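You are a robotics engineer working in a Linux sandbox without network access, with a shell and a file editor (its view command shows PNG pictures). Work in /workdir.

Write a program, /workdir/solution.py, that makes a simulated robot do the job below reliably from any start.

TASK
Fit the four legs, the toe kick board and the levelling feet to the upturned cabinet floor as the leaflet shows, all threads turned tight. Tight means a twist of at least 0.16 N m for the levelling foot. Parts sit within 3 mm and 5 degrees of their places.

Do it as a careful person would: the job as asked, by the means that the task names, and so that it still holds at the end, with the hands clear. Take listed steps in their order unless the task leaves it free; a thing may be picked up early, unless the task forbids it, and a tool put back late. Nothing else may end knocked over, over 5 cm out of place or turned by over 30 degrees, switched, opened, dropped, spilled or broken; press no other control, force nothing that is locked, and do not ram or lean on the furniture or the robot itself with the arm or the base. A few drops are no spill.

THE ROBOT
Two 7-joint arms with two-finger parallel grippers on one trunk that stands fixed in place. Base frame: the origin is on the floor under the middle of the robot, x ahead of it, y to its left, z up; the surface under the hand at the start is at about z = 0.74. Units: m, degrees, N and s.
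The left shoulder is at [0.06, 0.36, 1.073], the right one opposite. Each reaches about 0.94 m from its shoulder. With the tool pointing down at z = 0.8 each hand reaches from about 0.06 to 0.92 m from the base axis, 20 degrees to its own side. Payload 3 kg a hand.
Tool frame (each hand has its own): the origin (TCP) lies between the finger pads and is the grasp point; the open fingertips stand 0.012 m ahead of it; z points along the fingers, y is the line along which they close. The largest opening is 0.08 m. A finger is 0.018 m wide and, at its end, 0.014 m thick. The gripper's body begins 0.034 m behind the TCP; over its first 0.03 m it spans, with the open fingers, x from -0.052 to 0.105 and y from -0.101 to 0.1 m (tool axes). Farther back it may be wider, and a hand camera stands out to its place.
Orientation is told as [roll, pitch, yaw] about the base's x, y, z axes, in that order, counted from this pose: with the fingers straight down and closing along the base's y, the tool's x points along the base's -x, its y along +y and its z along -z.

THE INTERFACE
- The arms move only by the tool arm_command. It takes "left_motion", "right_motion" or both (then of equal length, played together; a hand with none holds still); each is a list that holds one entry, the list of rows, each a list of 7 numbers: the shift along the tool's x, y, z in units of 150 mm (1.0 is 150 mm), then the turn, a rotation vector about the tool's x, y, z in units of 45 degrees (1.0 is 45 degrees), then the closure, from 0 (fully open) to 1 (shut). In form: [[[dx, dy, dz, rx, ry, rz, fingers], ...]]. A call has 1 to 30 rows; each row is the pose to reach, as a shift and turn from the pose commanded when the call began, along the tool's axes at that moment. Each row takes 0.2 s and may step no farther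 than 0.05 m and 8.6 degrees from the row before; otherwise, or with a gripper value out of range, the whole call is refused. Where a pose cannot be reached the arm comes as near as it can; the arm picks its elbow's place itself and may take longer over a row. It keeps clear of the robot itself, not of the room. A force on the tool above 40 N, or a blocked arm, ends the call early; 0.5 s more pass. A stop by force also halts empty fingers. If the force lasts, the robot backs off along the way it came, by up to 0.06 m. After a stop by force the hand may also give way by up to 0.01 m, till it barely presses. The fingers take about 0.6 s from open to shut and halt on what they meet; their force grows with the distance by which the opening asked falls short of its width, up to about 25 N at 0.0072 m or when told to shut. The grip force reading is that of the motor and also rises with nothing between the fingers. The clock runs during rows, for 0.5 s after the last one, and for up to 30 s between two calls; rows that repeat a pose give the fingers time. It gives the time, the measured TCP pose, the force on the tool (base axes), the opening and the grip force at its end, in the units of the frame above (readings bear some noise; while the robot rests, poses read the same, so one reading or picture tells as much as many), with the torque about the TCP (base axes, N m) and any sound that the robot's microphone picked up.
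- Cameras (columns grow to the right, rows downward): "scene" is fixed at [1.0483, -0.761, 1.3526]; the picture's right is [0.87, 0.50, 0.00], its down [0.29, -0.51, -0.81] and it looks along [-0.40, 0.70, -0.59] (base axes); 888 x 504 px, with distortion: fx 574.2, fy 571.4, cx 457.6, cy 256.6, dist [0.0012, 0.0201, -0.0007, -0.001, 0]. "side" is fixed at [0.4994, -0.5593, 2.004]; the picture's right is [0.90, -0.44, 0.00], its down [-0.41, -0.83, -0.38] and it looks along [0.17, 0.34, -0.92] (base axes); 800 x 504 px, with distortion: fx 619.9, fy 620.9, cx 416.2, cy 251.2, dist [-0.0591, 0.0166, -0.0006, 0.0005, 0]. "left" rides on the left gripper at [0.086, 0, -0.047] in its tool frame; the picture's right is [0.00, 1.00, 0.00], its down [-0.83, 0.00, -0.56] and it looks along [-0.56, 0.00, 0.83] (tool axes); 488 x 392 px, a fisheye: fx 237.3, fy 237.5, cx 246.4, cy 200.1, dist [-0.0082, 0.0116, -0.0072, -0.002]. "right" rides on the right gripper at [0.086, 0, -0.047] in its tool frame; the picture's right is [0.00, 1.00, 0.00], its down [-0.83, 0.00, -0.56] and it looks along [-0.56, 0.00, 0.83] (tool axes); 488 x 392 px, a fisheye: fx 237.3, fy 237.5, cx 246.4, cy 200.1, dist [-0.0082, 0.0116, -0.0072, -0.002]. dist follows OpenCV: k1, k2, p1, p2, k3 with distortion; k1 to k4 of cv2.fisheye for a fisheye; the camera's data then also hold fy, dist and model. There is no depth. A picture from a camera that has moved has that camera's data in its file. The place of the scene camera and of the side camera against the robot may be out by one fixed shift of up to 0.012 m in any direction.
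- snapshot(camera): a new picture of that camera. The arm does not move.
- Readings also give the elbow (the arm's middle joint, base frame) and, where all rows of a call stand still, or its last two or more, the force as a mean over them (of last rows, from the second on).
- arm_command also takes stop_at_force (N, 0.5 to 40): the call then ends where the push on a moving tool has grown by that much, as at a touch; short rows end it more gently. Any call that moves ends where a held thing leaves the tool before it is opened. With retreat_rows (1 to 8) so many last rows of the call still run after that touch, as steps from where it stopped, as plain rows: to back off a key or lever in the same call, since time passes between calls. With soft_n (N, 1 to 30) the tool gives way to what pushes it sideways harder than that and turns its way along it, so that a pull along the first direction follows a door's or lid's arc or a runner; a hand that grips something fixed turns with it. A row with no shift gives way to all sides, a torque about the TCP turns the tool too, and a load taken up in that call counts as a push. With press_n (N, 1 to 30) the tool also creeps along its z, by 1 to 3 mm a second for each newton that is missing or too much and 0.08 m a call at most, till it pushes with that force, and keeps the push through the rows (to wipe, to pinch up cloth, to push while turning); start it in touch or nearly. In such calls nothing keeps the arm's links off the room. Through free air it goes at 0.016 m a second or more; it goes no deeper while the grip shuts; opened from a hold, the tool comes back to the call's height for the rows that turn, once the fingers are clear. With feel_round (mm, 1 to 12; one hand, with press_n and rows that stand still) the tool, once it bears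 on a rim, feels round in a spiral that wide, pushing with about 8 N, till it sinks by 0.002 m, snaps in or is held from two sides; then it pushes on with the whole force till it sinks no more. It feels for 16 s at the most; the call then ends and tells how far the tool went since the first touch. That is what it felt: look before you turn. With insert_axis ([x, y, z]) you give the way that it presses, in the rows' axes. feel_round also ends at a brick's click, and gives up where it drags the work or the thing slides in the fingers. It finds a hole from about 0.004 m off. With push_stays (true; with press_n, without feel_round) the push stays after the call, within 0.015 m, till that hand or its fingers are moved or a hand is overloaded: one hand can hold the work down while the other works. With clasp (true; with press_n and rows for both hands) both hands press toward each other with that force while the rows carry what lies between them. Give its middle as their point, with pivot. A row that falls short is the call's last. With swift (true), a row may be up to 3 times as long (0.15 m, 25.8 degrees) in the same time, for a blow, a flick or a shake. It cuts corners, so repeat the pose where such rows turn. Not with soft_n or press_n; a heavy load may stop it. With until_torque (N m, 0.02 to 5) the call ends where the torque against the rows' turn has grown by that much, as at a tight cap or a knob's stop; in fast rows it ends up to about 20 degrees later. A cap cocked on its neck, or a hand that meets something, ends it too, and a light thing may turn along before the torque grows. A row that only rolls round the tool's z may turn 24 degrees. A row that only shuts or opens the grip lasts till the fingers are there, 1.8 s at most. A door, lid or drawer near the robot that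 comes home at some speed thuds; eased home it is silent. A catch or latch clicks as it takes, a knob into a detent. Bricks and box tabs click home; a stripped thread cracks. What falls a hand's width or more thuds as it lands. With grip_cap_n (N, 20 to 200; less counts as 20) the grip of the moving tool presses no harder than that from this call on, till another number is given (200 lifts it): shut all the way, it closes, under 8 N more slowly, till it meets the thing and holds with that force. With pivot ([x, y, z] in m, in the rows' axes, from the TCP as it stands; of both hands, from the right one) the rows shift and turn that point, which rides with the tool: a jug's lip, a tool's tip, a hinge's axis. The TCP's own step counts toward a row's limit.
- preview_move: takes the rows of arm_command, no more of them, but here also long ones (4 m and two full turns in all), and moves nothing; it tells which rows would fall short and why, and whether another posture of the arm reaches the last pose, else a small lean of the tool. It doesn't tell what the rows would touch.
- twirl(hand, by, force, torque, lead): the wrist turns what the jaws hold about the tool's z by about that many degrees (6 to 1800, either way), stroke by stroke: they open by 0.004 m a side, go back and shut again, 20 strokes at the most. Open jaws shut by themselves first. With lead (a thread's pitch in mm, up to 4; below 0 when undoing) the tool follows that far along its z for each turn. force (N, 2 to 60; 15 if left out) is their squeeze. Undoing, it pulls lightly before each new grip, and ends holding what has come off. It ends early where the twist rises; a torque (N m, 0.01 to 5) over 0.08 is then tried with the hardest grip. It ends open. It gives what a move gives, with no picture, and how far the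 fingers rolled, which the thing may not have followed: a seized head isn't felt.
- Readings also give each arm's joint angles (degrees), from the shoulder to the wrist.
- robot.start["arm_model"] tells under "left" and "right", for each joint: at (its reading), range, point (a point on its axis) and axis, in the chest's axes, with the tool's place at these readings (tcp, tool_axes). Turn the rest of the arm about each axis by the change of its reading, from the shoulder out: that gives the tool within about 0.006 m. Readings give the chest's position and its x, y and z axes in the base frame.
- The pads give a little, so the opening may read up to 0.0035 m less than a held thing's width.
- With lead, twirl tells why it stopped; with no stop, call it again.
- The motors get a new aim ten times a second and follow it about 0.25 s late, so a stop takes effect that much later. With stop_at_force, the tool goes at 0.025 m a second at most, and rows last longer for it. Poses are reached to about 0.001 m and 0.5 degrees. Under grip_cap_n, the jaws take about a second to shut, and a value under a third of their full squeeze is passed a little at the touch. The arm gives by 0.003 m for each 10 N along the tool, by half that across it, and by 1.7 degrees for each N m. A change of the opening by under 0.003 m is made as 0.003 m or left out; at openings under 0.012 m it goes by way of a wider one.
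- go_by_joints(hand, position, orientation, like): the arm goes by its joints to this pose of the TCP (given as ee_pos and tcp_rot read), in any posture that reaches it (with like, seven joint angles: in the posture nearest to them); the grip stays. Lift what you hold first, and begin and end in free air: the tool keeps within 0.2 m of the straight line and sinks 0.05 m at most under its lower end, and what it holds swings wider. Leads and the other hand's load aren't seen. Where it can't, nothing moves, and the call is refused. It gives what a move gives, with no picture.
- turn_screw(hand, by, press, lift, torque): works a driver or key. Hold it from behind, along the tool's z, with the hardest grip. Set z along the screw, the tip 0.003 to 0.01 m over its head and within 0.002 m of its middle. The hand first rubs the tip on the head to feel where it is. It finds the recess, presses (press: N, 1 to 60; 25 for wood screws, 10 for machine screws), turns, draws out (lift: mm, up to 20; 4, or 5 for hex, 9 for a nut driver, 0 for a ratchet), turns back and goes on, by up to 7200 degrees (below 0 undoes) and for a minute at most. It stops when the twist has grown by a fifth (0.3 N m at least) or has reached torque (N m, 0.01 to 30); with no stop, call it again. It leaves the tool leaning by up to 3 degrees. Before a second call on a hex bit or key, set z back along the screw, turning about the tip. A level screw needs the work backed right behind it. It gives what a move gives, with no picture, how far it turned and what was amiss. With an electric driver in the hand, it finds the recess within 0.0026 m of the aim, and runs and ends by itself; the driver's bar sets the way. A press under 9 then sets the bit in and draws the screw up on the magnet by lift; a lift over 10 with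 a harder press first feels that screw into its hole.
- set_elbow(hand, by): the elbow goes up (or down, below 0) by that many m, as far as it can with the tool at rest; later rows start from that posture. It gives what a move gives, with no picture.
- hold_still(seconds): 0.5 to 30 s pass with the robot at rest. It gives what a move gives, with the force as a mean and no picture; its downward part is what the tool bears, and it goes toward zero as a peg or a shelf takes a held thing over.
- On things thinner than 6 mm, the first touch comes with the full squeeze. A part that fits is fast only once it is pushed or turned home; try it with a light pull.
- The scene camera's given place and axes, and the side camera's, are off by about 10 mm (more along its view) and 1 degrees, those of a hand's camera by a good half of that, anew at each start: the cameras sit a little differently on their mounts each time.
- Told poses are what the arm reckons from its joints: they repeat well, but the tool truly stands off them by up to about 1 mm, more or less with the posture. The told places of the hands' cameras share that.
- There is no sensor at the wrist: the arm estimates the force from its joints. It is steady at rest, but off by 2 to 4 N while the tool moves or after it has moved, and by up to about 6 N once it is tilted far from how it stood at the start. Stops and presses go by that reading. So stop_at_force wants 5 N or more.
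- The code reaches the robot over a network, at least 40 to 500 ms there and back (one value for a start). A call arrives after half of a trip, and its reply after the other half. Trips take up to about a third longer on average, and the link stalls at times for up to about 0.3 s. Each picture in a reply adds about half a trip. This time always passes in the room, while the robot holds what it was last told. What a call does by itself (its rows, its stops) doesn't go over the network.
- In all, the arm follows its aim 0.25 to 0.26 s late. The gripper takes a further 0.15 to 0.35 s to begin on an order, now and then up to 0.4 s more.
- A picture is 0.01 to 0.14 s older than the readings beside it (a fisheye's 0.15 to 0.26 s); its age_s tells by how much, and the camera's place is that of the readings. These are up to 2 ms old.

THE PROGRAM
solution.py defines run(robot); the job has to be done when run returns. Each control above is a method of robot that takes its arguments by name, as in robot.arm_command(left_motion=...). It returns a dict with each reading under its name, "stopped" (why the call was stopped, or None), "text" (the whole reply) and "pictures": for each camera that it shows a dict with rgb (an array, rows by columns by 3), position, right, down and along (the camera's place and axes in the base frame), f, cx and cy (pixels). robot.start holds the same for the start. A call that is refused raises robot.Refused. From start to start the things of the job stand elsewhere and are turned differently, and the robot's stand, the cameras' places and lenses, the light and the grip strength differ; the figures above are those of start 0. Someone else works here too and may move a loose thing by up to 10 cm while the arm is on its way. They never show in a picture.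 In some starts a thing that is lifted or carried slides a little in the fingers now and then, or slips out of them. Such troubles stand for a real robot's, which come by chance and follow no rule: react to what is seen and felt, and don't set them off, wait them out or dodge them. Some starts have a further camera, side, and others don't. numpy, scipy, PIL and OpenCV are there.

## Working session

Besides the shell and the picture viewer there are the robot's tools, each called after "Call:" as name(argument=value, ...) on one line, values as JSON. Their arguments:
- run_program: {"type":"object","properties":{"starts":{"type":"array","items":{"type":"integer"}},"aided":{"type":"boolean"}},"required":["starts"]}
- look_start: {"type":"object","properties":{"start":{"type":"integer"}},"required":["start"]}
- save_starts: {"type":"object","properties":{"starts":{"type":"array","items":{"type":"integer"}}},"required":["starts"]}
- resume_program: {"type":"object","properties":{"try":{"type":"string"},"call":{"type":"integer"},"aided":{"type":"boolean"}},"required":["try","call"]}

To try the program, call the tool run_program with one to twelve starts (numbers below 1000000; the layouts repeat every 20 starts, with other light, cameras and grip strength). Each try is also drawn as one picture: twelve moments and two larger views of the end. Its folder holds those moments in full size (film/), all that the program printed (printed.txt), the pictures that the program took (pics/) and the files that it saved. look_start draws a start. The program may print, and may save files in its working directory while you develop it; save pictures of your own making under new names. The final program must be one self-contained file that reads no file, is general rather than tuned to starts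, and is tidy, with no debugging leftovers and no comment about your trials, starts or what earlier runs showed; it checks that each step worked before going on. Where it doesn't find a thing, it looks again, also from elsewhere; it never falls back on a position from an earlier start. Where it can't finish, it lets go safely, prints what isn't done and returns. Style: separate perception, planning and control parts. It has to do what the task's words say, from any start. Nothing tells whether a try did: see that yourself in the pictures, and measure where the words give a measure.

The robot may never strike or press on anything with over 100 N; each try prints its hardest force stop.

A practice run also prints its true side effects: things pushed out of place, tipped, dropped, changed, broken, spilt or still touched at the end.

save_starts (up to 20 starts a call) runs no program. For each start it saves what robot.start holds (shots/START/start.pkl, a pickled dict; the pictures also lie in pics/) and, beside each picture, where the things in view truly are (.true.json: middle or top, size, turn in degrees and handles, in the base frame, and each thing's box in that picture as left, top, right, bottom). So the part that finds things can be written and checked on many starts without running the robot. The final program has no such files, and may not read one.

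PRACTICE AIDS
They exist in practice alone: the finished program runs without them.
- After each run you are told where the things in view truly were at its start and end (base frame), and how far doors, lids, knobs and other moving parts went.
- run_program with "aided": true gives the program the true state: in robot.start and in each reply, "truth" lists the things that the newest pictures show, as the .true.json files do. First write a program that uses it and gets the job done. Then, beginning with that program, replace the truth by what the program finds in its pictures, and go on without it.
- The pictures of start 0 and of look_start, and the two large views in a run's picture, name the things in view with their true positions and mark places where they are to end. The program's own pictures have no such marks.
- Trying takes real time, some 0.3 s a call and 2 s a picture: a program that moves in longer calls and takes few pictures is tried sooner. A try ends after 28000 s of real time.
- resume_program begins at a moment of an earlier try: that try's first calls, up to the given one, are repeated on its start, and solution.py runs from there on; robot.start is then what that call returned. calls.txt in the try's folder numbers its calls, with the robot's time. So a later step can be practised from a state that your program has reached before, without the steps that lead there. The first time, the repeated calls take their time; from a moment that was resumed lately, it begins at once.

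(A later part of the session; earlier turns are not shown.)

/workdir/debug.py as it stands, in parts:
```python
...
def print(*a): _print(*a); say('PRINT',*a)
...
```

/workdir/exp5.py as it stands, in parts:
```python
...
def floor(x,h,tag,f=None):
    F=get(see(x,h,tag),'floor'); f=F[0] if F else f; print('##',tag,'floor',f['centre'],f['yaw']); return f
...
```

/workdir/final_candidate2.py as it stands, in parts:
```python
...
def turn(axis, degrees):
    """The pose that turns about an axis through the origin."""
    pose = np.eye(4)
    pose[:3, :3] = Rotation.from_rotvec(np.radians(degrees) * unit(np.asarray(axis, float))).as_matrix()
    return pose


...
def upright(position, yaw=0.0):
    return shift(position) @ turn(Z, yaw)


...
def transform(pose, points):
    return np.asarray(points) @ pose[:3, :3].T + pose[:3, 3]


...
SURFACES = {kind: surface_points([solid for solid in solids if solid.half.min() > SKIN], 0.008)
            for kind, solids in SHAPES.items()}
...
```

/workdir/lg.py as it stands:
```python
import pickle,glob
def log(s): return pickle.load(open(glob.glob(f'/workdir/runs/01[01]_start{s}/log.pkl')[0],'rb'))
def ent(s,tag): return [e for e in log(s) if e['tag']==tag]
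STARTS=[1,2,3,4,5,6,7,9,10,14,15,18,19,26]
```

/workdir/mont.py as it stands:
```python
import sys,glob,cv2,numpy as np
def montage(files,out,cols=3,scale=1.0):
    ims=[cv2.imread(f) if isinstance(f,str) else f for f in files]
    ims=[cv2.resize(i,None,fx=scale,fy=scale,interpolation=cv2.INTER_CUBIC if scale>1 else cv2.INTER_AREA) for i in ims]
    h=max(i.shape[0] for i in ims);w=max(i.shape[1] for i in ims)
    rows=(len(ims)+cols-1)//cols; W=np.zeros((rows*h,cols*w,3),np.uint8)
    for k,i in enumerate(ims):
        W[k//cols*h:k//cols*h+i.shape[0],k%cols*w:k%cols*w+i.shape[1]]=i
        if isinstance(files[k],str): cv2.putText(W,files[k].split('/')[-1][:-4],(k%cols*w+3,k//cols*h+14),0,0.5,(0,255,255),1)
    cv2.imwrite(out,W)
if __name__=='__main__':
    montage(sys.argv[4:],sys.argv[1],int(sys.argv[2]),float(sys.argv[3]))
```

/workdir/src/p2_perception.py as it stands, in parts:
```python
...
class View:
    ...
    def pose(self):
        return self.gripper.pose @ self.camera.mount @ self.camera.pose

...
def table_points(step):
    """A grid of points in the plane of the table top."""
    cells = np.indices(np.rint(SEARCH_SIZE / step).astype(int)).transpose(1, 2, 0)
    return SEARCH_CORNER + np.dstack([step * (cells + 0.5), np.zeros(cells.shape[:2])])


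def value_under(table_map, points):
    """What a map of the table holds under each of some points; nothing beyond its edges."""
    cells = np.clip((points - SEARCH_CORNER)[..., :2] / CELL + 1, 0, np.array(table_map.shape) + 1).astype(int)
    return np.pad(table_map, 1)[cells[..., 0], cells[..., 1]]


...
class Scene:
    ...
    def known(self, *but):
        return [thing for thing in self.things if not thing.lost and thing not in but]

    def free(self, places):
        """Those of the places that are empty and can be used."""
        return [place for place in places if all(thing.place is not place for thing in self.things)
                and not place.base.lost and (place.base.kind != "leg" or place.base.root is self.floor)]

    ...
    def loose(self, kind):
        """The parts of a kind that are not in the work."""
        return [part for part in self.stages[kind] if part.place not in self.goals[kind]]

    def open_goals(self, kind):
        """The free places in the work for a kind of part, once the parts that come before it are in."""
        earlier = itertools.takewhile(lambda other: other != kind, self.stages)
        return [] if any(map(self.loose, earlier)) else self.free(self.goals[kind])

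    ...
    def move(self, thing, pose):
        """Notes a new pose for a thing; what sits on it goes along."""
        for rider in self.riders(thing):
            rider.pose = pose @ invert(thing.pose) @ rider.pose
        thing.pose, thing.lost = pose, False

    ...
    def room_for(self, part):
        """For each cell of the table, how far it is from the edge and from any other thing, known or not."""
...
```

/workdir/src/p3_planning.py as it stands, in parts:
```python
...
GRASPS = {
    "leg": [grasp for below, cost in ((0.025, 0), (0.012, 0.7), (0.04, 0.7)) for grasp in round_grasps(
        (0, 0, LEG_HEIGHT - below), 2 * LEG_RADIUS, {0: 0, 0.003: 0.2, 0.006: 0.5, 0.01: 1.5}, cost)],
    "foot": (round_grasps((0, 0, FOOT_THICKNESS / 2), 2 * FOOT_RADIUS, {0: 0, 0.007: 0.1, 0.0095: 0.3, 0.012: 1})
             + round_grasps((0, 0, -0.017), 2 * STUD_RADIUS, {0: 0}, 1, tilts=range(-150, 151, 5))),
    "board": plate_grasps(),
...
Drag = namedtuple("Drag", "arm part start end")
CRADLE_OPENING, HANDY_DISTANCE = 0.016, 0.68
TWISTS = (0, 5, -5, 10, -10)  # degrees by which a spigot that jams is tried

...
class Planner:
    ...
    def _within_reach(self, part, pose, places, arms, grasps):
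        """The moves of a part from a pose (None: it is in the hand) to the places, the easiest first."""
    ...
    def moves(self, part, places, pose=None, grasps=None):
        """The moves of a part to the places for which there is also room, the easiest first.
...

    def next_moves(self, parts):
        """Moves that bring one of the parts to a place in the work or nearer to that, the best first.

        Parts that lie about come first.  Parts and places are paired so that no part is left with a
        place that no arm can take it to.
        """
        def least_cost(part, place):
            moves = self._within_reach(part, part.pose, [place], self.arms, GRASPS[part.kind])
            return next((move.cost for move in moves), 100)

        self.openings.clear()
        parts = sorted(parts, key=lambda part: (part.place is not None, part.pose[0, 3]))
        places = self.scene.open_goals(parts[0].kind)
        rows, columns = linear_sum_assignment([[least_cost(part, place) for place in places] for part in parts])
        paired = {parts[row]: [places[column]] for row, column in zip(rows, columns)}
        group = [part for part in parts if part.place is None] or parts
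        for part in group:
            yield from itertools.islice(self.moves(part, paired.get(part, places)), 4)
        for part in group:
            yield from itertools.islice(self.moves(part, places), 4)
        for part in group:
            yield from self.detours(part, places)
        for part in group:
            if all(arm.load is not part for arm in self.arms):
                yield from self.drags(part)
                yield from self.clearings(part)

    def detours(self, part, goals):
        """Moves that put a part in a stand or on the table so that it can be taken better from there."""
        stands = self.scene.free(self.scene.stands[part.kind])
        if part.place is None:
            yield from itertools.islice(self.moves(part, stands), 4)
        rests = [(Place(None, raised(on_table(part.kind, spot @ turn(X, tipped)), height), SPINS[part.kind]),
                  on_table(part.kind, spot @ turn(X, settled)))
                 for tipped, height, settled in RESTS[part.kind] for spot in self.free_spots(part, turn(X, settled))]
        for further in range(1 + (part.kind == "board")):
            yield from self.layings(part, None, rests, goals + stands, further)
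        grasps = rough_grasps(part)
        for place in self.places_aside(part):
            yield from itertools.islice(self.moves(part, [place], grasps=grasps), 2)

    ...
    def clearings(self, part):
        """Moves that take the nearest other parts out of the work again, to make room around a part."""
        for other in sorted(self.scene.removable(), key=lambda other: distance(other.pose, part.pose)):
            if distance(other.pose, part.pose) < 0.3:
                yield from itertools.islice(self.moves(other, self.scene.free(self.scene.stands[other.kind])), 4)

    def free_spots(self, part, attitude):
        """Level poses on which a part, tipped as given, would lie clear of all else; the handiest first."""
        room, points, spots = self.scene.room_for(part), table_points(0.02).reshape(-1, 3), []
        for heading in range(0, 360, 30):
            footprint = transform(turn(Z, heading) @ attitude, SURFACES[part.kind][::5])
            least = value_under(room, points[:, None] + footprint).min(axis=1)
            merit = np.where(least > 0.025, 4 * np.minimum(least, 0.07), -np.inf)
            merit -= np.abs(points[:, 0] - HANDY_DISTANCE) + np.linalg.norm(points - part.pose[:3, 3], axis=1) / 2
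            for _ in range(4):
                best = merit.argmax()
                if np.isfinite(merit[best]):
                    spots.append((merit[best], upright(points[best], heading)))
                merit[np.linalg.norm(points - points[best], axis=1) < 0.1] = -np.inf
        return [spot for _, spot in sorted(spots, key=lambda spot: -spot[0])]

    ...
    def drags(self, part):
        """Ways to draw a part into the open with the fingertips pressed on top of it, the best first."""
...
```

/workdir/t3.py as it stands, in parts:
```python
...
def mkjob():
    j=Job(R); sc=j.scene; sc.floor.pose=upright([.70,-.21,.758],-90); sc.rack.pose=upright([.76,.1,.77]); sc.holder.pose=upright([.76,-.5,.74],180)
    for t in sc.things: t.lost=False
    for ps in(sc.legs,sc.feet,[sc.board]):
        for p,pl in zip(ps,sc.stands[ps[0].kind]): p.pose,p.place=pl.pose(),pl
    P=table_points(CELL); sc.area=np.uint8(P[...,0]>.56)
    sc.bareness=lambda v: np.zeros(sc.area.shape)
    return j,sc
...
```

```bash
cd /workdir && grep -n "class Scene" src/p2_perception.py && sed -n "$(grep -n 'class Scene' src/p2_perception.py | cut -d: -f1),\$p" src/p2_perception.py
```

```text
503:class Scene:
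class Scene:
    """The things on the table, kept up to date from the views."""

    def __init__(self):
        self.floor, self.rack, self.holder, self.board = map(Thing, ("floor", "rack", "holder", "board"))
        self.legs = [Thing("leg") for _ in SOCKETS]
        self.feet = [Thing("foot") for _ in SOCKETS]
        self.things = [self.floor, self.rack, self.holder, self.board] + self.legs + self.feet
        self.stages = {"leg": self.legs, "board": [self.board], "foot": self.feet}
        self.stands = {
            "leg": [Place(self.rack, shift(x, y, 0), QUARTER_TURNS, SPIGOT_LENGTH) for x, y in RACK_HOLES if y > 0],
            "foot": [Place(self.rack, shift(x, y, 0), ANY_TURN, STUD_LENGTH) for x, y in RACK_HOLES if y < 0],
            "board": [Place(self.holder, shift(0, 0, HOLDER_SEAT + BOARD_HEIGHT / 2), (0, 180),
                            HOLDER_HEIGHT - HOLDER_SEAT)]}
        self.goals = {
            "leg": [Place(self.floor, shift(x, y, SOCKET_HEIGHT), QUARTER_TURNS, SPIGOT_LENGTH) for x, y in SOCKETS],
            "foot": [Place(leg, shift(0, 0, LEG_HEIGHT + THREAD_LENGTH), ANY_TURN, STUD_LENGTH - THREAD_LENGTH)
                     for leg in self.legs],
            "board": [Place(self.floor, shift(0, SOCKETS[0][1] + RING_OFFSET, BOARD_HEIGHT / 2), (0,),
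                            SOCKET_HEIGHT + LEG_HEIGHT - BOARD_HEIGHT / 2 - RING_Z[0], BOARD_VEER)]}
        self.views = deque(maxlen=16)
        self.area = np.zeros(table_points(CELL).shape[:2], np.uint8)

    @property
    def lost(self):
        return [thing for thing in self.things if thing.lost]

    def known(self, *but):
        return [thing for thing in self.things if not thing.lost and thing not in but]

    def free(self, places):
        """Those of the places that are empty and can be used."""
        return [place for place in places if all(thing.place is not place for thing in self.things)
                and not place.base.lost and (place.base.kind != "leg" or place.base.root is self.floor)]

    def free_places(self, kind):
        return self.free(self.goals.get(kind, []) + self.stands.get(kind, []))

    def loose(self, kind):
        """The parts of a kind that are not in the work."""
        return [part for part in self.stages[kind] if part.place not in self.goals[kind]]

    def open_goals(self, kind):
        """The free places in the work for a kind of part, once the parts that come before it are in."""
        earlier = itertools.takewhile(lambda other: other != kind, self.stages)
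        return [] if any(map(self.loose, earlier)) else self.free(self.goals[kind])

    def removable(self):
        """The parts in the work that no other part keeps there."""
        fitted = [part for kind, parts in self.stages.items() for part in parts if part.place in self.goals[kind]]
        ringed = [leg for leg in self.legs if self.board in fitted and leg.place in self.goals["leg"][:2]]
        kept = ringed + [self.board] * any(map(self.riders, ringed))
        return [part for part in fitted if part not in kept and not self.riders(part)]

    def riders(self, base):
        """All that sits on a thing, and on that."""
        direct = [thing for thing in self.known() if thing.place and thing.place.base is base]
        return direct + [rider for thing in direct for rider in self.riders(thing)]

    def move(self, thing, pose):
        """Notes a new pose for a thing; what sits on it goes along."""
        for rider in self.riders(thing):
            rider.pose = pose @ invert(thing.pose) @ rider.pose
        thing.pose, thing.lost = pose, False

    def true_seat(self, part):
        """The pose that a part has in its place in the finished work, but for its turn about its axis."""
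        if part.kind == "foot":
            return raised(self.true_seat(part.place.base), LEG_HEIGHT)
        return part.place.pose()

    def misfit(self, part):
        """How far a part sits off its place, as a share of what is allowed.

        Sockets and rings leave hardly any play sideways: what goes wrong shows as height or tilt.
        """
        off = part.pose[:3, 3] - self.true_seat(part)[:3, 3]
        return max(np.hypot(off[0], off[1]) / 0.006, off[2] / 0.0025, tilt_of(part.pose) / 5)

    def refit(self, views, thing, least=SEEN):
        """Corrects the pose of a thing that is about as believed.  Returns whether it showed."""
        believed = standing(thing.kind, thing.pose) if thing.kind in STANDING_HEIGHT else thing.pose

        def attempt(windows):
            trial = thing.at(believed, thing.place)
            return fit(views, self.known(thing), trial, leeway(trial), windows), trial.pose

        quality, pose = attempt(WINDOWS)
        if quality < CLEARLY_SEEN:  # wide windows may have caught the edges of something else
            quality, pose = max((quality, pose), attempt(WINDOWS[-2:]), key=lambda result: result[0])
        if quality >= least:
            self.move(thing, pose)
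        return quality >= least

    def is_missing(self, view, thing):
        """Whether a thing should show in a view and neither it nor a part on it does.  Corrects what shows."""
        if self.refit([view], thing) or len(visible_edges(view, thing, self.known(thing)).points) < FEW_EDGES:
            return False
        return not any(self.refit([view], rider, CLEARLY_SEEN) for rider in self.riders(thing))

    def refit_held(self, view, part):
        """Finds how a part lies in the fingers, where it may have slid.  Returns whether it showed."""
        tool, known = view.gripper.pose, self.known(part)

        def attempt(pose, freedom=1.0, windows=CLOSE_WINDOWS):
            trial = part.at(pose)
            twists = play_in_fingers(tool)
            if part.kind == "leg":
                twists.append(swing(pose[:3, 2], pose[:3, 3], 4))
            return fit([view], known, trial, freedom * np.array(twists), windows), trial.pose

        unmoved = attempt(part.pose, 0.05, CLOSE_WINDOWS[-2:])
        results = [(unmoved[0] + 0.15, unmoved[1]), attempt(part.pose)]
        if max(quality for quality, _ in results) < CLEARLY_SEEN:
            results += [attempt(shift(0, 0, -slid) @ tool @ turn(Y, tipped) @ invert(tool) @ part.pose)
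                        for slid in np.arange(0, 0.04, 0.004) for tipped in (0, -10, 10)]
        quality, pose = max(results, key=lambda result: result[0])
        if quality >= SEEN:
            part.pose = pose
        return quality >= SEEN

    def refit_way_up(self, view, board):
        """Finds which way up the held board is: its rings sit a little off its middle."""
        trials = [board.at(board.pose @ turn(Y, over)) for over in (0, 180)]
        twists = play_in_fingers(view.gripper.pose)
        kept, turned = (fit([view], self.known(board), trial, twists, CLOSE_WINDOWS + (2, 2)) for trial in trials)
        if turned > kept + 0.04:
            board.pose = trials[1].pose

    def refit_spigot(self, views, leg, least=SEEN):
        """Finds which way the square spigot of a leg is turned."""
        known = self.known(leg) + [Thing("leg", leg.pose, leg.solids[:1])]

        def attempt(spin):
            trial = Thing("leg", leg.pose @ turn(Z, spin), leg.solids[1:2])
            twists = [swing(leg.pose[:3, 2], leg.pose[:3, 3], 8)] + freedoms(leg.pose, [0.0003] * 3, [0] * 3)
            return fit(views, known, trial, twists, WINDOWS[1:]), rotation_between(leg.pose, trial.pose)[2]

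        quality, spin = max(map(attempt, range(-45, 45, 10)))
        if quality >= least:
            leg.pose = leg.pose @ turn(Z, spin if abs(spin) > SPIN_DOUBT else spin / 3)

    def solids_on(self, thing):
        """The solids of the parts on a thing, in its frame.  A rack that is yet to be seen counts as full."""
        parts = [(rider.kind, invert(thing.pose) @ rider.pose) for rider in self.riders(thing)]
        if thing is self.rack and self.legs[0].pose is None:
            parts = [(kind, place.offset) for kind in ("leg", "foot") for place in self.stands[kind]]
        return [solid._replace(centre=transform(pose, solid.centre)) for kind, pose in parts for solid in SHAPES[kind]]

    def search(self, views, thing, guesses=(), camera=None):
        """Searches the whole table for a thing.  Returns whether it was found."""
        known = self.known(thing, *self.riders(thing))
        trial = Thing(thing.kind, None, thing.solids + self.solids_on(thing))
        poses = likely_poses(trial, views, known, self.table_area(), 4)
        poses += [other for pose in poses for other in turned_over(thing, pose)] + lying_around(thing, poses[0])
        if best_fit(trial, poses + list(guesses), views, known, camera) < FOUND:
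            return False
        if thing is self.floor:
            facing = -90 if thing.pose is None else yaw_of(thing.pose)
            if abs(wrap(yaw_of(trial.pose) - facing)) > 90:
                trial.pose = trial.pose @ turn(Z, 180)
        self.move(thing, trial.pose)
        if thing.kind == "leg":
            self.refit_spigot(views, thing)
        return True

    def take_stock(self, views, parts):
        """Notes which of the parts stand in their stands."""
        for part, place in zip(parts, self.stands[parts[0].kind]):
            part.pose, part.place, part.lost = place.pose(), place, False
        for part in parts:
            if not self.refit(views, part):
                part.lose()

    def note_place(self, part):
        """Notes which place a part sits in, if any."""
        for place in self.free_places(part.kind):
            for yaw in place.yaws:
                seat = place.pose(yaw)
                askew = (np.linalg.norm(rotation_between(seat, part.pose)) if part.kind == "board"
                         else angle_between(seat[:3, 2], part.pose[:3, 2]))
                off = transform(invert(seat), part.pose[:3, 3])
                sunk = THREAD_LENGTH if place.base.kind == "leg" else 0
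                if np.hypot(off[0], off[1]) < 0.004 and -sunk - 0.004 < off[2] < 0.004 and askew < 6:
                    part.pose, part.place = raised(seat, np.clip(off[2], -sunk, 0)), place
                    return

    def bareness(self, views):
        """For each cell of the table, how much some views speak for (above 0) or against a bare top."""
        values = np.array([Evidence(view, self.known(), "table").at(table_points(CELL)) for view in views])
        return (values + np.minimum(values, 0)).sum(axis=0)

    def table_area(self):
        """Which cells of the grid belong to the table top, as far as it has been seen."""
        bare = cv2.erode(np.uint8(self.bareness(self.views) > 0.9), np.ones((5, 5)))
        if bare.any():
            self.area = cv2.fillConvexPoly(self.area, cv2.convexHull(cv2.findNonZero(bare | self.area)), 1)
        return cv2.dilate(self.area, np.ones((3, 3))) > 0

    def is_over_table(self, points):
        """Whether points lie well inside the edges of the table top."""
        return value_under(cv2.erode(self.area, np.ones((11, 11)), borderValue=0), points).all()

    def room_for(self, part):
        """For each cell of the table, how far it is from the edge and from any other thing, known or not."""
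        strange = cv2.morphologyEx(np.uint8(self.bareness(list(self.views)[-4:]) < -3), cv2.MORPH_OPEN, np.ones((5, 5)))
        free = np.uint8(self.area > strange)
        for thing in self.known(part):
            cells = (transform(thing.pose, SURFACES[thing.kind]) - SEARCH_CORNER)[:, 1::-1] / CELL
            cv2.fillConvexPoly(free, cv2.convexHull(np.int32(cells)), 0)
        return CELL * cv2.distanceTransform(np.pad(free, 1), cv2.DIST_L2, 3)[1:-1, 1:-1]
```

```bash
cd /workdir && cat debug.py && cat t34.py && cat t20.py | head -50 && cat h_drop.py
```

```text
# ======== development harness (not part of the final file)
import pickle as _pk, time as _time, traceback as _tb
np.set_printoptions(precision=1,suppress=True,linewidth=200)
_LOG=[]; _T=[0,None]; _JOB=[None]; _run=run
_OUT=open('out.txt','w'); _print=print
def say(*a): _print(f'{_T[0]:6.1f}',*a,file=_OUT,flush=True)
def print(*a): _print(*a); say('PRINT',*a)
_CEN={'floor':(0,0,.002),'leg':(0,0,.028),'foot':(0,0,-.0053),'board':(0,-.028,0)}
def err(th):
    if th.pose is None: return 'none'
    c=transform(th.pose,_CEN.get(th.kind,(0,0,0))); T=[t for t in _T[1] or [] if th.kind in t['name']]
    if not T: return f'{c*1e3} y{yaw_of(th.pose):.1f} t{tilt_of(th.pose):.1f}'
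    t=min(T,key=lambda t:np.linalg.norm(c-t['centre']))
    return f"{c*1e3} err{(c-t['centre'])*1e3} y{yaw_of(th.pose):.1f}/{t['yaw']:.0f} t{tilt_of(th.pose):.1f}/{t['tilt']}"
class _R:
    def __init__(s,r): s.r=r; s.start=r.start; s.Refused=r.Refused; s.n=0
    def __getattr__(s,n):
        def f(**k):
            r=getattr(s.r,n)(**k); s.n+=1
            if 't' in r: _T[0]=r['t']
            if n=='snapshot': _T[1]=r.get('truth'); s.pic=r['pictures'][k['camera']]
            ex=[x[:150] for x in r['text'].split('\n') if not x.startswith(('t:','left_','right_','chest','left joints','right joints','every row'))] if n!='snapshot' else []
            opt={a:b for a,b in k.items() if 'motion' not in a and a not in('camera','insert_axis')}
            h='left' if 'left_motion' in k or k.get('hand')=='left' else 'right'
            if ex or opt: say('   ',s.n,n,opt,r.get(h+'_ee_pos'),'F',r.get(h+'_ft_force'),'w',r.get(h+'_gripper_width'),[e.replace('the force on the tool changed by as much as was asked','FORCE')[:120 if 'FORCE' in e or 'as much' not in e else 38] for e in ex])
            return r
        return f
def _wrap(cls,name,after=None,before=None):
    f=getattr(cls,name)
    def g(*a,**k):
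        if before: before(*a,**k)
        r=f(*a,**k)
        if after: after(r,*a,**k)
        return r
    setattr(cls,name,g)
_fit=fit; _Q=[]
def fit(*a,**k):
    r=_fit(*a,**k); _Q.append(r); return r
def _q():
    s=f'q{max(_Q,default=-1):.2f}/{len(_Q)}'; _Q.clear(); return s
def _look(v,arm):
    sc=_JOB[0].scene
    _LOG.append(dict(tag=str(len(_LOG)),h=arm.name,pic=arm.robot.pic,truth=_T[1],p=arm.pose[:3,3],R=arm.pose[:3,:3],w=arm.opening,t=_T[0],n=arm.robot.n,cam=arm.camera.pose,mount=arm.camera.mount,
        poses=[t.pose for t in sc.things],lost=[t.lost for t in sc.things],load=sc.things.index(arm.load) if arm.load else None))
_wrap(Arm,'look',_look)
_wrap(Job,'__init__',lambda r,j,*a:_JOB.__setitem__(0,j))
_wrap(Scene,'refit',lambda r,s,v,th,*a:say(f'  v{len(_LOG)-1} refit',th.kind,r,_q(),err(th)))
_wrap(Scene,'refit_held',lambda r,s,v,p:say(f'  v{len(_LOG)-1} held',p.kind,r,_q(),err(p),'in tool',transform(invert(v.gripper.pose),p.pose[:3,3])*1e3))
_wrap(Scene,'refit_spigot',lambda r,s,v,p,*a:say('  spigot',_q(),err(p)))
_wrap(Scene,'search',lambda r,s,v,p,g=(),camera=None:say(f'  v{len(_LOG)-1} search',p.kind,r,_q(),err(p),camera.pose[:3,3]*1e3 if camera else ''))
def _mv(j,m):
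    a=m.part.pose@m.grasp.approach; b=m.place.pose(m.yaw)@m.grasp.hold
    say(f'MOVE call {m.arm.robot.n}',m.part.kind,m.arm.name,f'cost {m.cost:.2f}',a[:3,3]*1e3,f'tilt {angle_between(a[:3,2],-Z):.0f} roll {m.arm.reach.roll(a):.0f} ->',b[:3,3]*1e3,f'tilt {angle_between(b[:3,2],-Z):.0f} roll {m.arm.reach.roll(b):.0f}',m.place.base.kind if m.place.base else 'table')
_wrap(Job,'grasp',before=_mv); _wrap(Job,'tighten',before=lambda j,f:say('TIGHTEN')); _wrap(Job,'inspect',before=lambda j,f:say('INSPECT')); _wrap(Job,'find',before=lambda j,f:say('FIND',f.kind))
_wrap(Job,'drag',before=lambda j,d:say(f'MOVE call {d.arm.robot.n} DRAG',d.part.kind,d.arm.name,d.start[:3,3]*1e3,d.end[:3,3]*1e3)); _wrap(Job,'lay_down',before=lambda j,m:say('MOVE LAY',m.end[:3,3]*1e3,f'tilt {tilt_of(m.place.pose()):.0f}'))
_wrap(Scene,'misfit',lambda r,s,p:say('     misfit',round(r,2),(p.pose[:3,3]-s.true_seat(p)[:3,3])*1e3))
#HOOK
def run(robot):
    t=_time.process_time()
    try: _run(_R(robot))
    except Exception: say(_tb.format_exc()); raise
    finally:
        say('END cpu',round(_time.process_time()-t)); _pk.dump(_LOG,open('log.pkl','wb'))
from t20 import *
L=runlog('055_start135'); j,sc,arm=restore(L,102); part=arm.load
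print(arm.name,part.kind,np.round(arm.pose[:3,3],3))
z=unit(np.array([.64,-.24,-.73])); x=np.array([.69,-.24,.68]); x=unit(x-z*(x@z)); T=shift(.6192,-.3103,.8907); T[:3,:3]=np.column_stack([x,np.cross(z,x),z])
arm.pose=T; part.pose=upright(T[:3,3]+.007*z-(0,0,.0065)); arm.hold=invert(part.pose)@T
print('roll',arm.reach.roll(T),'spare',arm.reach.spare(T),'strain',arm.reach.strain(T))
sc.floor.lose()
pl=j.planner.places_aside(part); print(len(pl))
print('aside',[desc(m) for m in itertools.islice(j.planner.moves(part,pl),2)])
print('back',[desc(m) for m in itertools.islice(j.planner.moves(part,sc.free(sc.stands['foot'])),2)])
for p in pl[:48:6]:
    t=p.pose()@arm.hold; r=arm.reach
    print(np.round(t[:3,3],3),round(r.roll(t)),round(r.spare(t),3),round(r.wrist(t)[2],3),r.strain(t))
from t3 import *
def restore(L,i):
    j,sc=mkjob(); e=L[i]
    for t,p,l in zip(sc.things,e['poses'],e['lost']): t.pose,t.lost,t.place=p,l,None
    for _ in range(2):
        for t in sc.things[3:]:
            if t.place is None and not t.lost and (e['load'] is None or t is not sc.things[e['load']]): sc.note_place(t)
    arm=[a for a in j.arms if a.name==e['h']][0]; arm.pose=P4(e['p'],e['R']); arm.opening=e['w']
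    if e['load'] is not None: arm.load=sc.things[e['load']]; arm.hold=invert(arm.load.pose)@arm.pose
    return j,sc,arm
if __name__=='__main__':
    L=runlog('022_start8'); j,sc,arm=restore(L,120); part=arm.load
    print([(t.kind,t.place.base.kind if t.place else None) for t in sc.things])
    for m in itertools.islice(j.planner.next_moves([part]),3):
        print(desc(m)); ob=Obstacles(sc.known(part))
        for h in (0,.02,.042):
            T=raised(m.end,h); print(h,ob.gap(finger_solids(arm.opening),T),ob.gap(HAND_SOLIDS,T),np.linalg.norm(ob.points-arm.reach.wrist(T),axis=1).min())
import random as _rnd
_RNG=_rnd.Random(); _DROPS={'leg':1,'board':1,'foot':2}; _DONE=set(); _follow=Arm.follow
def _inject(arm,stretches):
    part=arm.load
    if part and part not in _DONE and len(stretches)==3 and (_DONE.add(part) or _RNG.random()<_DROPS[part.kind]/(1+sum(p not in _DONE for p in _JOB[0].scene.stages[part.kind]))):
        _DROPS[part.kind]-=1
        poses=[arm.pose]
        for w,st in stretches: poses+=spaced([poses[-1],*w],st)
        poses=poses[1:]; k=_RNG.randint(1,len(poses)-1); rows=(poses+poses[-1:]*3)[:k+2]
        while len(rows)>28: arm._command(rows[:10]); rows=rows[10:]
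        m=arm._motion(rows)
        for r in m[arm.name+'_motion'][0][-3:]: r[6]=max(0,1-(arm.opening+.012)/.08)
        arm.load=None; arm._read(arm.robot.arm_command(**m)); arm.closure=r[6]
        part.pose=arm.pose@invert(arm.hold); part.lose(); say('INJECT',part.kind,k,len(poses),arm.pose[:3,3]*1e3)
        raise Mishap('injected drop')
    _follow(arm,stretches)
Arm.follow=_inject
def _nt(j,f): j.tight.add(f); j.passed.add(f)
Job.tighten=_nt
```

```bash
cd /workdir; ls runs | tr '\n' ' ' | cut -c1-1500; echo; for r in runs/028_* runs/055_*; do echo == $r; awk '/MOVE.* floor/{f=1} /MOVE.* leg/{exit} f' $r/out.txt | grep -E "MOVE|refit floor" | sed 's/  */ /g; s/\[ /[/g' | cut -c1-170; done
```

```text
002_start11 003_start0 004_start0 005_start0 006_start0 007_start0 008_start0 009_start0 010_start1 010_start2 010_start3 010_start4 010_start5 010_start6 011_start10 011_start14 011_start15 011_start18 011_start19 011_start26 011_start7 011_start9 012_start3 013_start3 014_start1 014_start2 015_start2 016_start2 017_start2 018_start2 019_start4 019_start5 019_start6 020_start14 020_start15 020_start26 020_start3 021_start26 021_start7 022_start11 022_start8 022_start9 023_start12 023_start13 024_start12 024_start13 025_start101 025_start102 025_start103 025_start104 026_start105 026_start106 026_start107 026_start108 026_start109 026_start110 027_start110 028_start111 028_start112 028_start113 028_start114 028_start115 028_start116 028_start117 028_start118 028_start119 028_start120 029_start121 029_start122 029_start123 029_start124 029_start125 029_start126 029_start127 029_start128 029_start129 029_start130 030_start125 031_start125 032_start124 033_start124 034_start16 034_start17 034_start4 035_start16 035_start17 035_start4 036_start0 036_start1 036_start17 036_start2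 036_start3 036_start4 037_start10 037_start12 037_start14 037_start5 037_start6 037_start7 038_start131 038_start132 038_start133 038_start134 038_start135 038_start136 038_start137 038_start138 038_start139 038_start140 039_start134 040_start137 041_start134 042_start134 043_start134 044_start134 045_start134 046_start134 047_start134 048_start134 049_start134 050_start134 051_start134 052_start134 053_s

== runs/028_start111
 109.7 MOVE call 38 floor right cost 0.25 [722.8 -286.3 777.7] tilt 0 roll -37 -> [619.1 -305.7 778. ] tilt 0 roll -51 table
 123.3 v16 refit floor True q0.94/1 [769.7 -168. 760.7] y-75.5 t0.2
 137.3 v17 refit floor True q0.95/1 [696. -200.1 760.7] y-89.4 t0.1
== runs/028_start112
 115.4 MOVE call 38 floor right cost 0.25 [695.5 -272.3 778. ] tilt 0 roll -54 -> [621.8 -313.2 778.3] tilt 0 roll -50 table
 130.0 v16 refit floor True q0.94/1 [773.7 -169.3 760.6] y-90.6 t0.1
 144.2 v17 refit floor True q0.97/1 [698.6 -207.4 760.6] y-89.5 t0.2
== runs/028_start113
 117.8 MOVE call 38 floor right cost 0.25 [659.3 -296.2 778.1] tilt 0 roll -54 -> [620.1 -310.6 778.1] tilt 0 roll -50 table
 132.2 v16 refit floor True q0.95/1 [739.5 -195.7 760.1] y-93.3 t0.1
 145.0 v17 refit floor True q0.95/1 [699. -208. 760.] y-91.4 t0.1
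== runs/028_start114
 113.8 MOVE call 38 floor right cost 0.26 [704. -345. 778.7] tilt 0 roll -28 -> [622.4 -321.8 778.7] tilt 0 roll -49 table
 127.5 v16 refit floor True q0.95/1 [741.3 -220.9 761.1] y-71.9 t0.1
 141.3 v17 refit floor True q0.95/1 [698.8 -215.6 760.9] y-89.6 t0.0
== runs/028_start115
 109.7 MOVE call 38 floor right cost 0.28 [654.3 -266.5 778.6] tilt 0 roll -78 -> [620.4 -310.9 778.3] tilt 0 roll -50 table
 124.1 v16 refit floor True q0.98/1 [766.2 -200.8 760.2] y-113.8 t0.1
 136.2 v17 refit floor True q0.97/1 [709.1 -217.9 760.1] y-97.5 t0.1
 136.2 MOVE call 48 floor right cost 0.25 [621.1 -312.3 778.1] tilt 0 roll -57 -> [620.4 -310.9 778.3] tilt 0 roll -50 table
 138.2 v18 refit floor True q0.97/1 [709. -218.3 760. ] y-97.5 t0.1
 148.4 v19 refit floor True q0.97/1 [704.6 -214.3 760.2] y-95.0 t0.1
== runs/028_start116
 184.7 MOVE call 56 floor right cost 0.25 [702.6 -277.5 777.9] tilt 0 roll -47 -> [618.3 -306.4 778.1] tilt 0 roll -50 table
 199.1 v24 refit floor True q0.96/1 [767.8 -167.5 760.8] y-85.2 t0.1
 215.2 v25 refit floor True q0.97/1 [697.4 -201.9 760.8] y-90.5 t0.1
== runs/028_start117
 112.2 MOVE call 38 floor right cost 0.25 [689.6 -295.6 777.8] tilt 0 roll -43 -> [618.9 -305.9 778.1] tilt 0 roll -51 table
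 126.1 v16 refit floor True q0.95/1 [749.4 -182.2 760.9] y-81.8 t0.1
 138.9 v17 refit floor False q0.03/1 [693.7 -200.8 759.9] y-90.0 t0.2
 153.8 MOVE call 56 floor right cost 0.25 [653.7 -376.4 778. ] tilt 0 roll -43 -> [618.9 -305.9 778.1] tilt 0 roll -51 table
 164.6 v22 refit floor True q0.95/1 [726.3 -271.2 760.8] y-89.8 t0.1
 177.7 v23 refit floor True q0.94/1 [696.7 -205. 760.8] y-91.5 t0.1
== runs/028_start118
 114.2 MOVE call 38 floor right cost 0.27 [669.2 -273.3 778.9] tilt 0 roll -71 -> [622.8 -316.3 778.8] tilt 0 roll -49 table
 129.1 v16 refit floor True q0.94/1 [775.1 -196.4 760.9] y-107.7 t0.1
 142.5 v17 refit floor True q0.52/1 [711.2 -220.8 760.2] y-96.4 t0.1
== runs/028_start119
 117.9 MOVE call 38 floor right cost 0.26 [735.8 -303.3 779. ] tilt 0 roll -28 -> [620.8 -312.8 778.8] tilt 0 roll -50 table
 132.2 v16 refit floor True q0.97/1 [763.8 -176.6 760.4] y-68.0 t0.0
 149.8 v17 refit floor True q0.96/1 [699.1 -207.8 760.4] y-90.7 t0.0
== runs/028_start120
 116.5 MOVE call 38 floor right cost 0.25 [688.8 -275.5 778.5] tilt 0 roll -58 -> [623.4 -318.1 778.4] tilt 0 roll -49 table
 131.0 v16 refit floor True q0.92/1 [773.2 -178.6 760.2] y-95.4 t0.1
 145.2 v17 refit floor True q0.95/1 [701.4 -213.9 760.2] y-90.6 t0.1
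== runs/055_start135
 117.4 MOVE call 38 floor right cost 0.28 [655. -266.3 778.7] tilt 0 roll -78 -> [621. -310.5 778.7] tilt 0 roll -50 table
 132.9 v16 refit floor True q0.96/1 [766.6 -200.4 761.2] err[-0.4 0.6 1.2] y-113.8/-114 t0.1/0
 146.1 v17 refit floor False q0.37/2 [697.9 -207.1 760.2] err[-14.1 9.9 0.2] y-90.8/-99 t0.2/0
 162.1 MOVE call 56 floor right cost 0.26 [622.7 -309.8 778.6] tilt 0 roll -59 -> [621. -310.5 778.7] tilt 0 roll -50 table
 173.8 v22 refit floor True q0.96/1 [711.3 -217.2 761.2] err[-0.7 -0.2 1.2] y-98.4/-99 t0.1/0
 185.1 v23 refit floor True q0.97/1 [708.2 -215.4 761. ] err[0.2 0.6 1. ] y-96.3/-97 t0.0/0
```

```bash
cd /workdir && cat t3.py | head -60; cat dev.py | head -40
```

```text
# offline planner coverage for stray parts
from dev import *
import sys,pickle
class R: start=pickle.load(open('shots/0/start.pkl','rb'))
def mkjob():
    j=Job(R); sc=j.scene; sc.floor.pose=upright([.70,-.21,.758],-90); sc.rack.pose=upright([.76,.1,.77]); sc.holder.pose=upright([.76,-.5,.74],180)
    for t in sc.things: t.lost=False
    for ps in(sc.legs,sc.feet,[sc.board]):
        for p,pl in zip(ps,sc.stands[ps[0].kind]): p.pose,p.place=pl.pose(),pl
    P=table_points(CELL); sc.area=np.uint8(P[...,0]>.56)
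    sc.bareness=lambda v: np.zeros(sc.area.shape)
    return j,sc
def put(sc,part,k):
    pl=sc.goals[part.kind][k]; part.pose,part.place=pl.pose(),pl
def desc(m):
    if m is None: return 'NONE'
    a,b=m.start,m.end
    w='DRAG' if isinstance(m,Drag) else (m.place.base.kind if m.place.base else ('rough' if m.grasp.opening>=.068 and not any(m.grasp.hold is g.hold for g in TABLE_GRASPS[m.part.kind]) else 'table'))
    if w=='table': w+=f'{tilt_of(m.place.pose()):.0f}'
    return f"{w} {m.arm.name} tilt {angle_between(a[:3,2],-Z):.0f}->{angle_between(b[:3,2],-Z):.0f} to {np.round(b[:3,3]*1e3)}"
ORDER=[2,3,0,1]
def sample(rng,kind):
    j,sc=mkjob(); k=rng.integers(4)
    G=sc.goals['leg']; order=np.argsort([g.pose()[0,3]+g.pose()[1,3]*3 for g in G])
    if kind=='leg':
        for i in range(k): put(sc,sc.legs[i],order[i])
        part=sc.legs[k]
    else:
        for i in range(4): put(sc,sc.legs[i],order[i])
        part=sc.board
        if kind=='foot':
            put(sc,sc.board,0)
            for i in range(k): put(sc,sc.feet[i],i)
            part=sc.feet[k]
    part.place=None; others=sc.known(part)
    while True:
        xy=rng.uniform((.58,-.4),(.88,.12)) if kind!='board' else rng.uniform((.65,-.6),(.9,-.2))
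        tip={'leg':[90,90,90,0],'foot':[56,56,180],'board':[-90,36,144]}[kind]
        P=on_table(kind,shift(*xy,0)@turn(Z,rng.uniform(0,360))@turn(X,rng.choice(tip))@turn(Z,rng.uniform(0,360)*(kind!='board')))
        for h in (0,.018,.03):
            Q=raised(P,h+.0005); pts=transform(Q,SURFACES[kind])
            sup={0:None,.018:sc.floor,.03:sc.rack}[h]
            if gap_to(others,pts)>0 and (sup is None or signed_distance(sup.solids[0],transform(invert(sup.pose),pts.mean(0)*[1,1,0]+[0,0,.74+h]))<1e-4): part.pose=raised(P,h); return j,sc,part,k
if __name__=='__main__':
    kind=sys.argv[1]
    for seed in range(int(sys.argv[2]),int(sys.argv[3])):
        j,sc,part,k=sample(np.random.default_rng(seed),kind); t0=time.time()
        loose=sc.loose(kind)
        m=next(j.planner.next_moves(loose),None)

        print(seed,k,np.round(part.pose[:3,3]*1e3),f't{tilt_of(part.pose):.0f} h{np.degrees(np.arctan2(part.pose[1,2],part.pose[0,2])):.0f}',('CLEAR '+m.part.kind if m and m.part is not part else ''),desc(m),f'{time.time()-t0:.0f}s',flush=True)
import glob,numpy as np,cv2,time
for f in sorted(glob.glob('/workdir/'+__import__('os').environ.get('SRC','src')+'/p*.py')): exec(compile(open(f).read(),f,'exec'))
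import mont
from lg import *
np.set_printoptions(precision=2,suppress=True,linewidth=170)
def P4(p,R): T=shift(p); T[:3,:3]=R; return T
def mkview(cams,e):
    if e['h'] not in cams: cams[e['h']]=HandCamera(e['pic'],P4(e['p'],e['R']))
    v=View(cams[e['h']],e['pic'],e['w']); v.rgb=e['pic']['rgb']; return v
def from_truth(T):
    out=[]
    for t in T:
        n=t['name']; c=np.array(t['centre']); P=upright(c,t['yaw'])
        if t['tilt']>20: continue
        if 'floor' in n: out.append(Thing('floor',P@shift(0,0,-.002)))
        if 'leg' in n: out.append(Thing('leg',P@shift(0,0,-.028)))
        if 'foot' in n: out.append(Thing('foot',P@shift(0,0,.0053)))
        if 'board' in n: out.append(Thing('board',P@shift(0,.028,0)))
    return out+[Thing('rack',upright([.76,.1,.77])),Thing('holder',upright([.76,-.5,.74]))]
def draw(v,scene,things=None,s=2,grip=False):
    im=cv2.resize((255*(v.rgb/255.)**.7).astype('uint8'),None,fx=s,fy=s,interpolation=cv2.INTER_CUBIC)[...,::-1].copy()
    for t in things or scene:
        e=visible_edges(v,t,scene)
        if not len(e.points): continue
        o,k=measure_edges(v,e,2)
        for u,g in zip(e.pixels,k&(abs(o)<1.3)): cv2.circle(im,tuple(int(x) for x in ((u+.5)*s-.5)*4),3,(0,255,255) if g else (0,0,255),-1,cv2.LINE_AA,2)
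    if grip:
        for so in v.gripper.solids:
            P=outline(so,transform(invert(v.gripper.pose),v.pose[:3,3]),.002)[0]
            for u in v.project(transform(v.gripper.pose,P)): cv2.circle(im,tuple(int(x) for x in u*s),1,(255,0,0),-1)
    return im

def calcams(s):
    import pickle
    C=pickle.load(open('/workdir/cal.pkl','rb'))[s]; D=pickle.load(open('/workdir/dims.pkl','rb'))[1]; cams={}
    for e in log(s):
        if e['h'] not in cams: cams[e['h']]=HandCamera(e['pic'],P4(e['p'],e['R'])); cams[e['h']].pose=D.get((s,e['h']),C[e['h']])
    return cams
import pickle
def runlog(r): return pickle.load(open(sorted(glob.glob(f'/workdir/runs/{r}*/log.pkl'),key=len)[0],'rb'))
```

```bash
cd /workdir && cp -r src src_bak7 && python - <<'EOF'
import re
p='src/p3_planning.py'; s=open(p).read()

s=s.replace('''CRADLE_OPENING, HANDY_DISTANCE = 0.016, 0.68
''','''CRADLE_OPENING, HANDY_DISTANCE, AWKWARD = 0.016, 0.68, 3.2
''')

old=s[s.index('    def next_moves(self, parts):'):s.index('    def detours(self, part, goals):')]
new='''    def least_cost(self, part, pose, places):
        """How awkward the easiest move from a pose to the places is, whether or not there is room for it."""
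        return next((move.cost for move in self._within_reach(part, pose, places, self.arms, GRASPS[part.kind])), 100)

    def next_moves(self, parts):
        """Moves that bring one of the parts to a place in the work or nearer to that, the best first.

        Parts that lie about come first.  Parts and places are paired so that no part is left with a
        place that no arm can take it to.
        """
        self.openings.clear()
        parts = sorted(parts, key=lambda part: (part.place is not None, part.pose[0, 3]))
        places = self.scene.open_goals(parts[0].kind)
        rows, columns = linear_sum_assignment([[self.least_cost(part, part.pose, [place]) for place in places]
                                               for part in parts])
        paired = {parts[row]: [places[column]] for row, column in zip(rows, columns)}
        group = [part for part in parts if part.place is None] or parts
        for part in group:
            yield from (move for move in itertools.islice(self.moves(part, paired.get(part, places)), 4)
                        if move.cost < AWKWARD)
        for part in group:
            yield from self.relays(part, places)
        for part in group:
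            yield from itertools.islice(self.moves(part, places), 4)
        for part in group:
            yield from self.detours(part, places)
        for part in group:
            if all(arm.load is not part for arm in self.arms):
                yield from self.drags(part)
                yield from self.clearings(part)

    def relays(self, part, goals):
        """Moves to a stand from which a part gets to the goals with ease, if that is less awkward in all."""
        direct = next((move.cost for move in self.moves(part, goals)), np.inf)
        stands = [stand for stand in self.scene.free(self.scene.stands[part.kind])
                  if direct > AWKWARD and self.least_cost(part, stand.pose(), goals) < 1]
        yield from (move for move in itertools.islice(self.moves(part, stands), 4) if move.cost < direct - 0.5)

'''
s=s.replace(old,new)

s=s.replace('''        room, points, spots = self.scene.room_for(part), table_points(0.02).reshape(-1, 3), []
        for heading in range(0, 360, 30):
            footprint = transform(turn(Z, heading) @ attitude, SURFACES[part.kind][::5])
            least = value_under(room, points[:, None] + footprint).min(axis=1)
            merit = np.where(least > 0.025, 4 * np.minimum(least, 0.07), -np.inf)
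            merit -= np.abs(points[:, 0] - HANDY_DISTANCE) + np.linalg.norm(points - part.pose[:3, 3], axis=1) / 2
''','''        room, points, spots = self.scene.room_for(part), table_points(0.02).reshape(-1, 3), []
        trouble = np.abs(points[:, 0] - HANDY_DISTANCE) + np.linalg.norm(points - part.pose[:3, 3], axis=1) / 2
        for arm in self.arms:
            if arm.load is part:
                trouble += 5 * np.maximum(np.linalg.norm(points - arm.reach.shoulder, axis=1) - EASY_REACH, 0)
        for heading in range(0, 360, 30):
            footprint = transform(turn(Z, heading) @ attitude, SURFACES[part.kind][::5])
            least = value_under(room, points[:, None] + footprint).min(axis=1)
            merit = np.where(least > 0.025, 4 * np.minimum(least, 0.07), -np.inf) - trouble
''')
s=s.replace("CRADLE_OPENING, HANDY_DISTANCE, AWKWARD = 0.016, 0.68, 3.2","CRADLE_OPENING, HANDY_DISTANCE, EASY_REACH = 0.016, 0.68, 0.84\nAWKWARD = 3.2  # the cost from which on a move is better made in two")
open(p,'w').write(s)

p='src/p2_perception.py'; s=open(p).read()
s=s.replace('''        for thing in self.known(part):
            cells =''','''        for thing in self.known(part) + [self.floor, self.rack]:
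            cells =''')
open(p,'w').write(s)
EOF
cat > t35.py <<'EOF'
# nominal plans over floor poses
from t3 import *
import sys
def run(pos,yaw):
    j,sc=mkjob(); sc.floor.pose=upright([*pos,.758],yaw); out=[]
    for kind in('leg','board','foot'):
        for _ in range(8):
            if not sc.loose(kind): break
            m=next(j.planner.next_moves(sc.loose(kind)))
            out.append(f"{kind[0]}{m.arm.name[0].upper()}{m.cost:.1f}"+('' if m.place in sc.goals[kind] else '*'+(m.place.base.kind if m.place.base else 'table')))
            m.part.pose,m.part.place=m.place.pose(m.yaw),m.place
    return ' '.join(out)
for pos,yaw in [((.70,-.207),-90),((.697,-.20),-86),((.70,-.21),-94),((.708,-.215),-97),((.712,-.225),-90),((.69,-.225),-90),((.71,-.19),-90)]:
    t=time.time(); print(pos,yaw,run(pos,yaw),f'{time.time()-t:.0f}s',flush=True)
EOF
python t35.py; SRC=src_bak7 python t35.py
```

```text
(0.7, -0.207) -90 lR0.0 lR0.8 lL0.0 lL1.5 bR0.2 fR0.1 fR0.2 fL0.2 fL2.1 2s
(0.697, -0.2) -86 lR0.0 lR0.8 lL0.0 lL1.0 bR0.2 fR0.1 fR0.2 fL0.2 fL2.1 2s
(0.7, -0.21) -94 lR0.0 lR0.8 lL0.0 lL2.0 bR0.1 fR0.1 fR0.2 fL0.2 fL2.4 3s
(0.708, -0.215) -97 lR0.0 lR0.8 lL0.0 lL2.7 bR0.1 fR0.1 fR0.2 fL0.2 fL2.1*rack fR0.2 3s
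(0.712, -0.225) -90 lR0.0 lR0.8 lL0.0 lL2.6 bR0.2 fR0.1 fR0.2 fL0.2 fL2.1*rack fR0.2 3s
(0.69, -0.225) -90 lR0.0 lR0.8 lL0.0 lL1.6 bR0.2 fR0.1 fR0.2 fL0.2 fL2.1 2s
(0.71, -0.19) -90 lR0.0 lR0.8 lL0.0 lL1.5 bR0.2 fR0.1 fR0.2 fL0.2 fL2.1 3s
(0.7, -0.207) -90 lR0.0 lR0.8 lL0.0 lL1.5 bR0.2 fR0.1 fR0.2 fL0.2 fL2.1 3s
(0.697, -0.2) -86 lR0.0 lR0.8 lL0.0 lL1.0 bR0.2 fR0.1 fR0.2 fL0.2 fL2.1 3s
(0.7, -0.21) -94 lR0.0 lR0.8 lL0.0 lL2.0 bR0.1 fR0.1 fR0.2 fL0.2 fL2.4 3s
(0.708, -0.215) -97 lR0.0 lR0.8 lL0.0 lL2.7 bR0.1 fR0.1 fR0.2 fL0.2 fL4.0 3s
(0.712, -0.225) -90 lR0.0 lR0.8 lL0.0 lL2.6 bR0.2 fR0.1 fR0.2 fL0.2 fL3.5 2s
(0.69, -0.225) -90 lR0.0 lR0.8 lL0.0 lL1.6 bR0.2 fR0.1 fR0.2 fL0.2 fL2.1 3s
(0.71, -0.19) -90 lR0.0 lR0.8 lL0.0 lL1.5 bR0.2 fR0.1 fR0.2 fL0.2 fL2.1 3s
```

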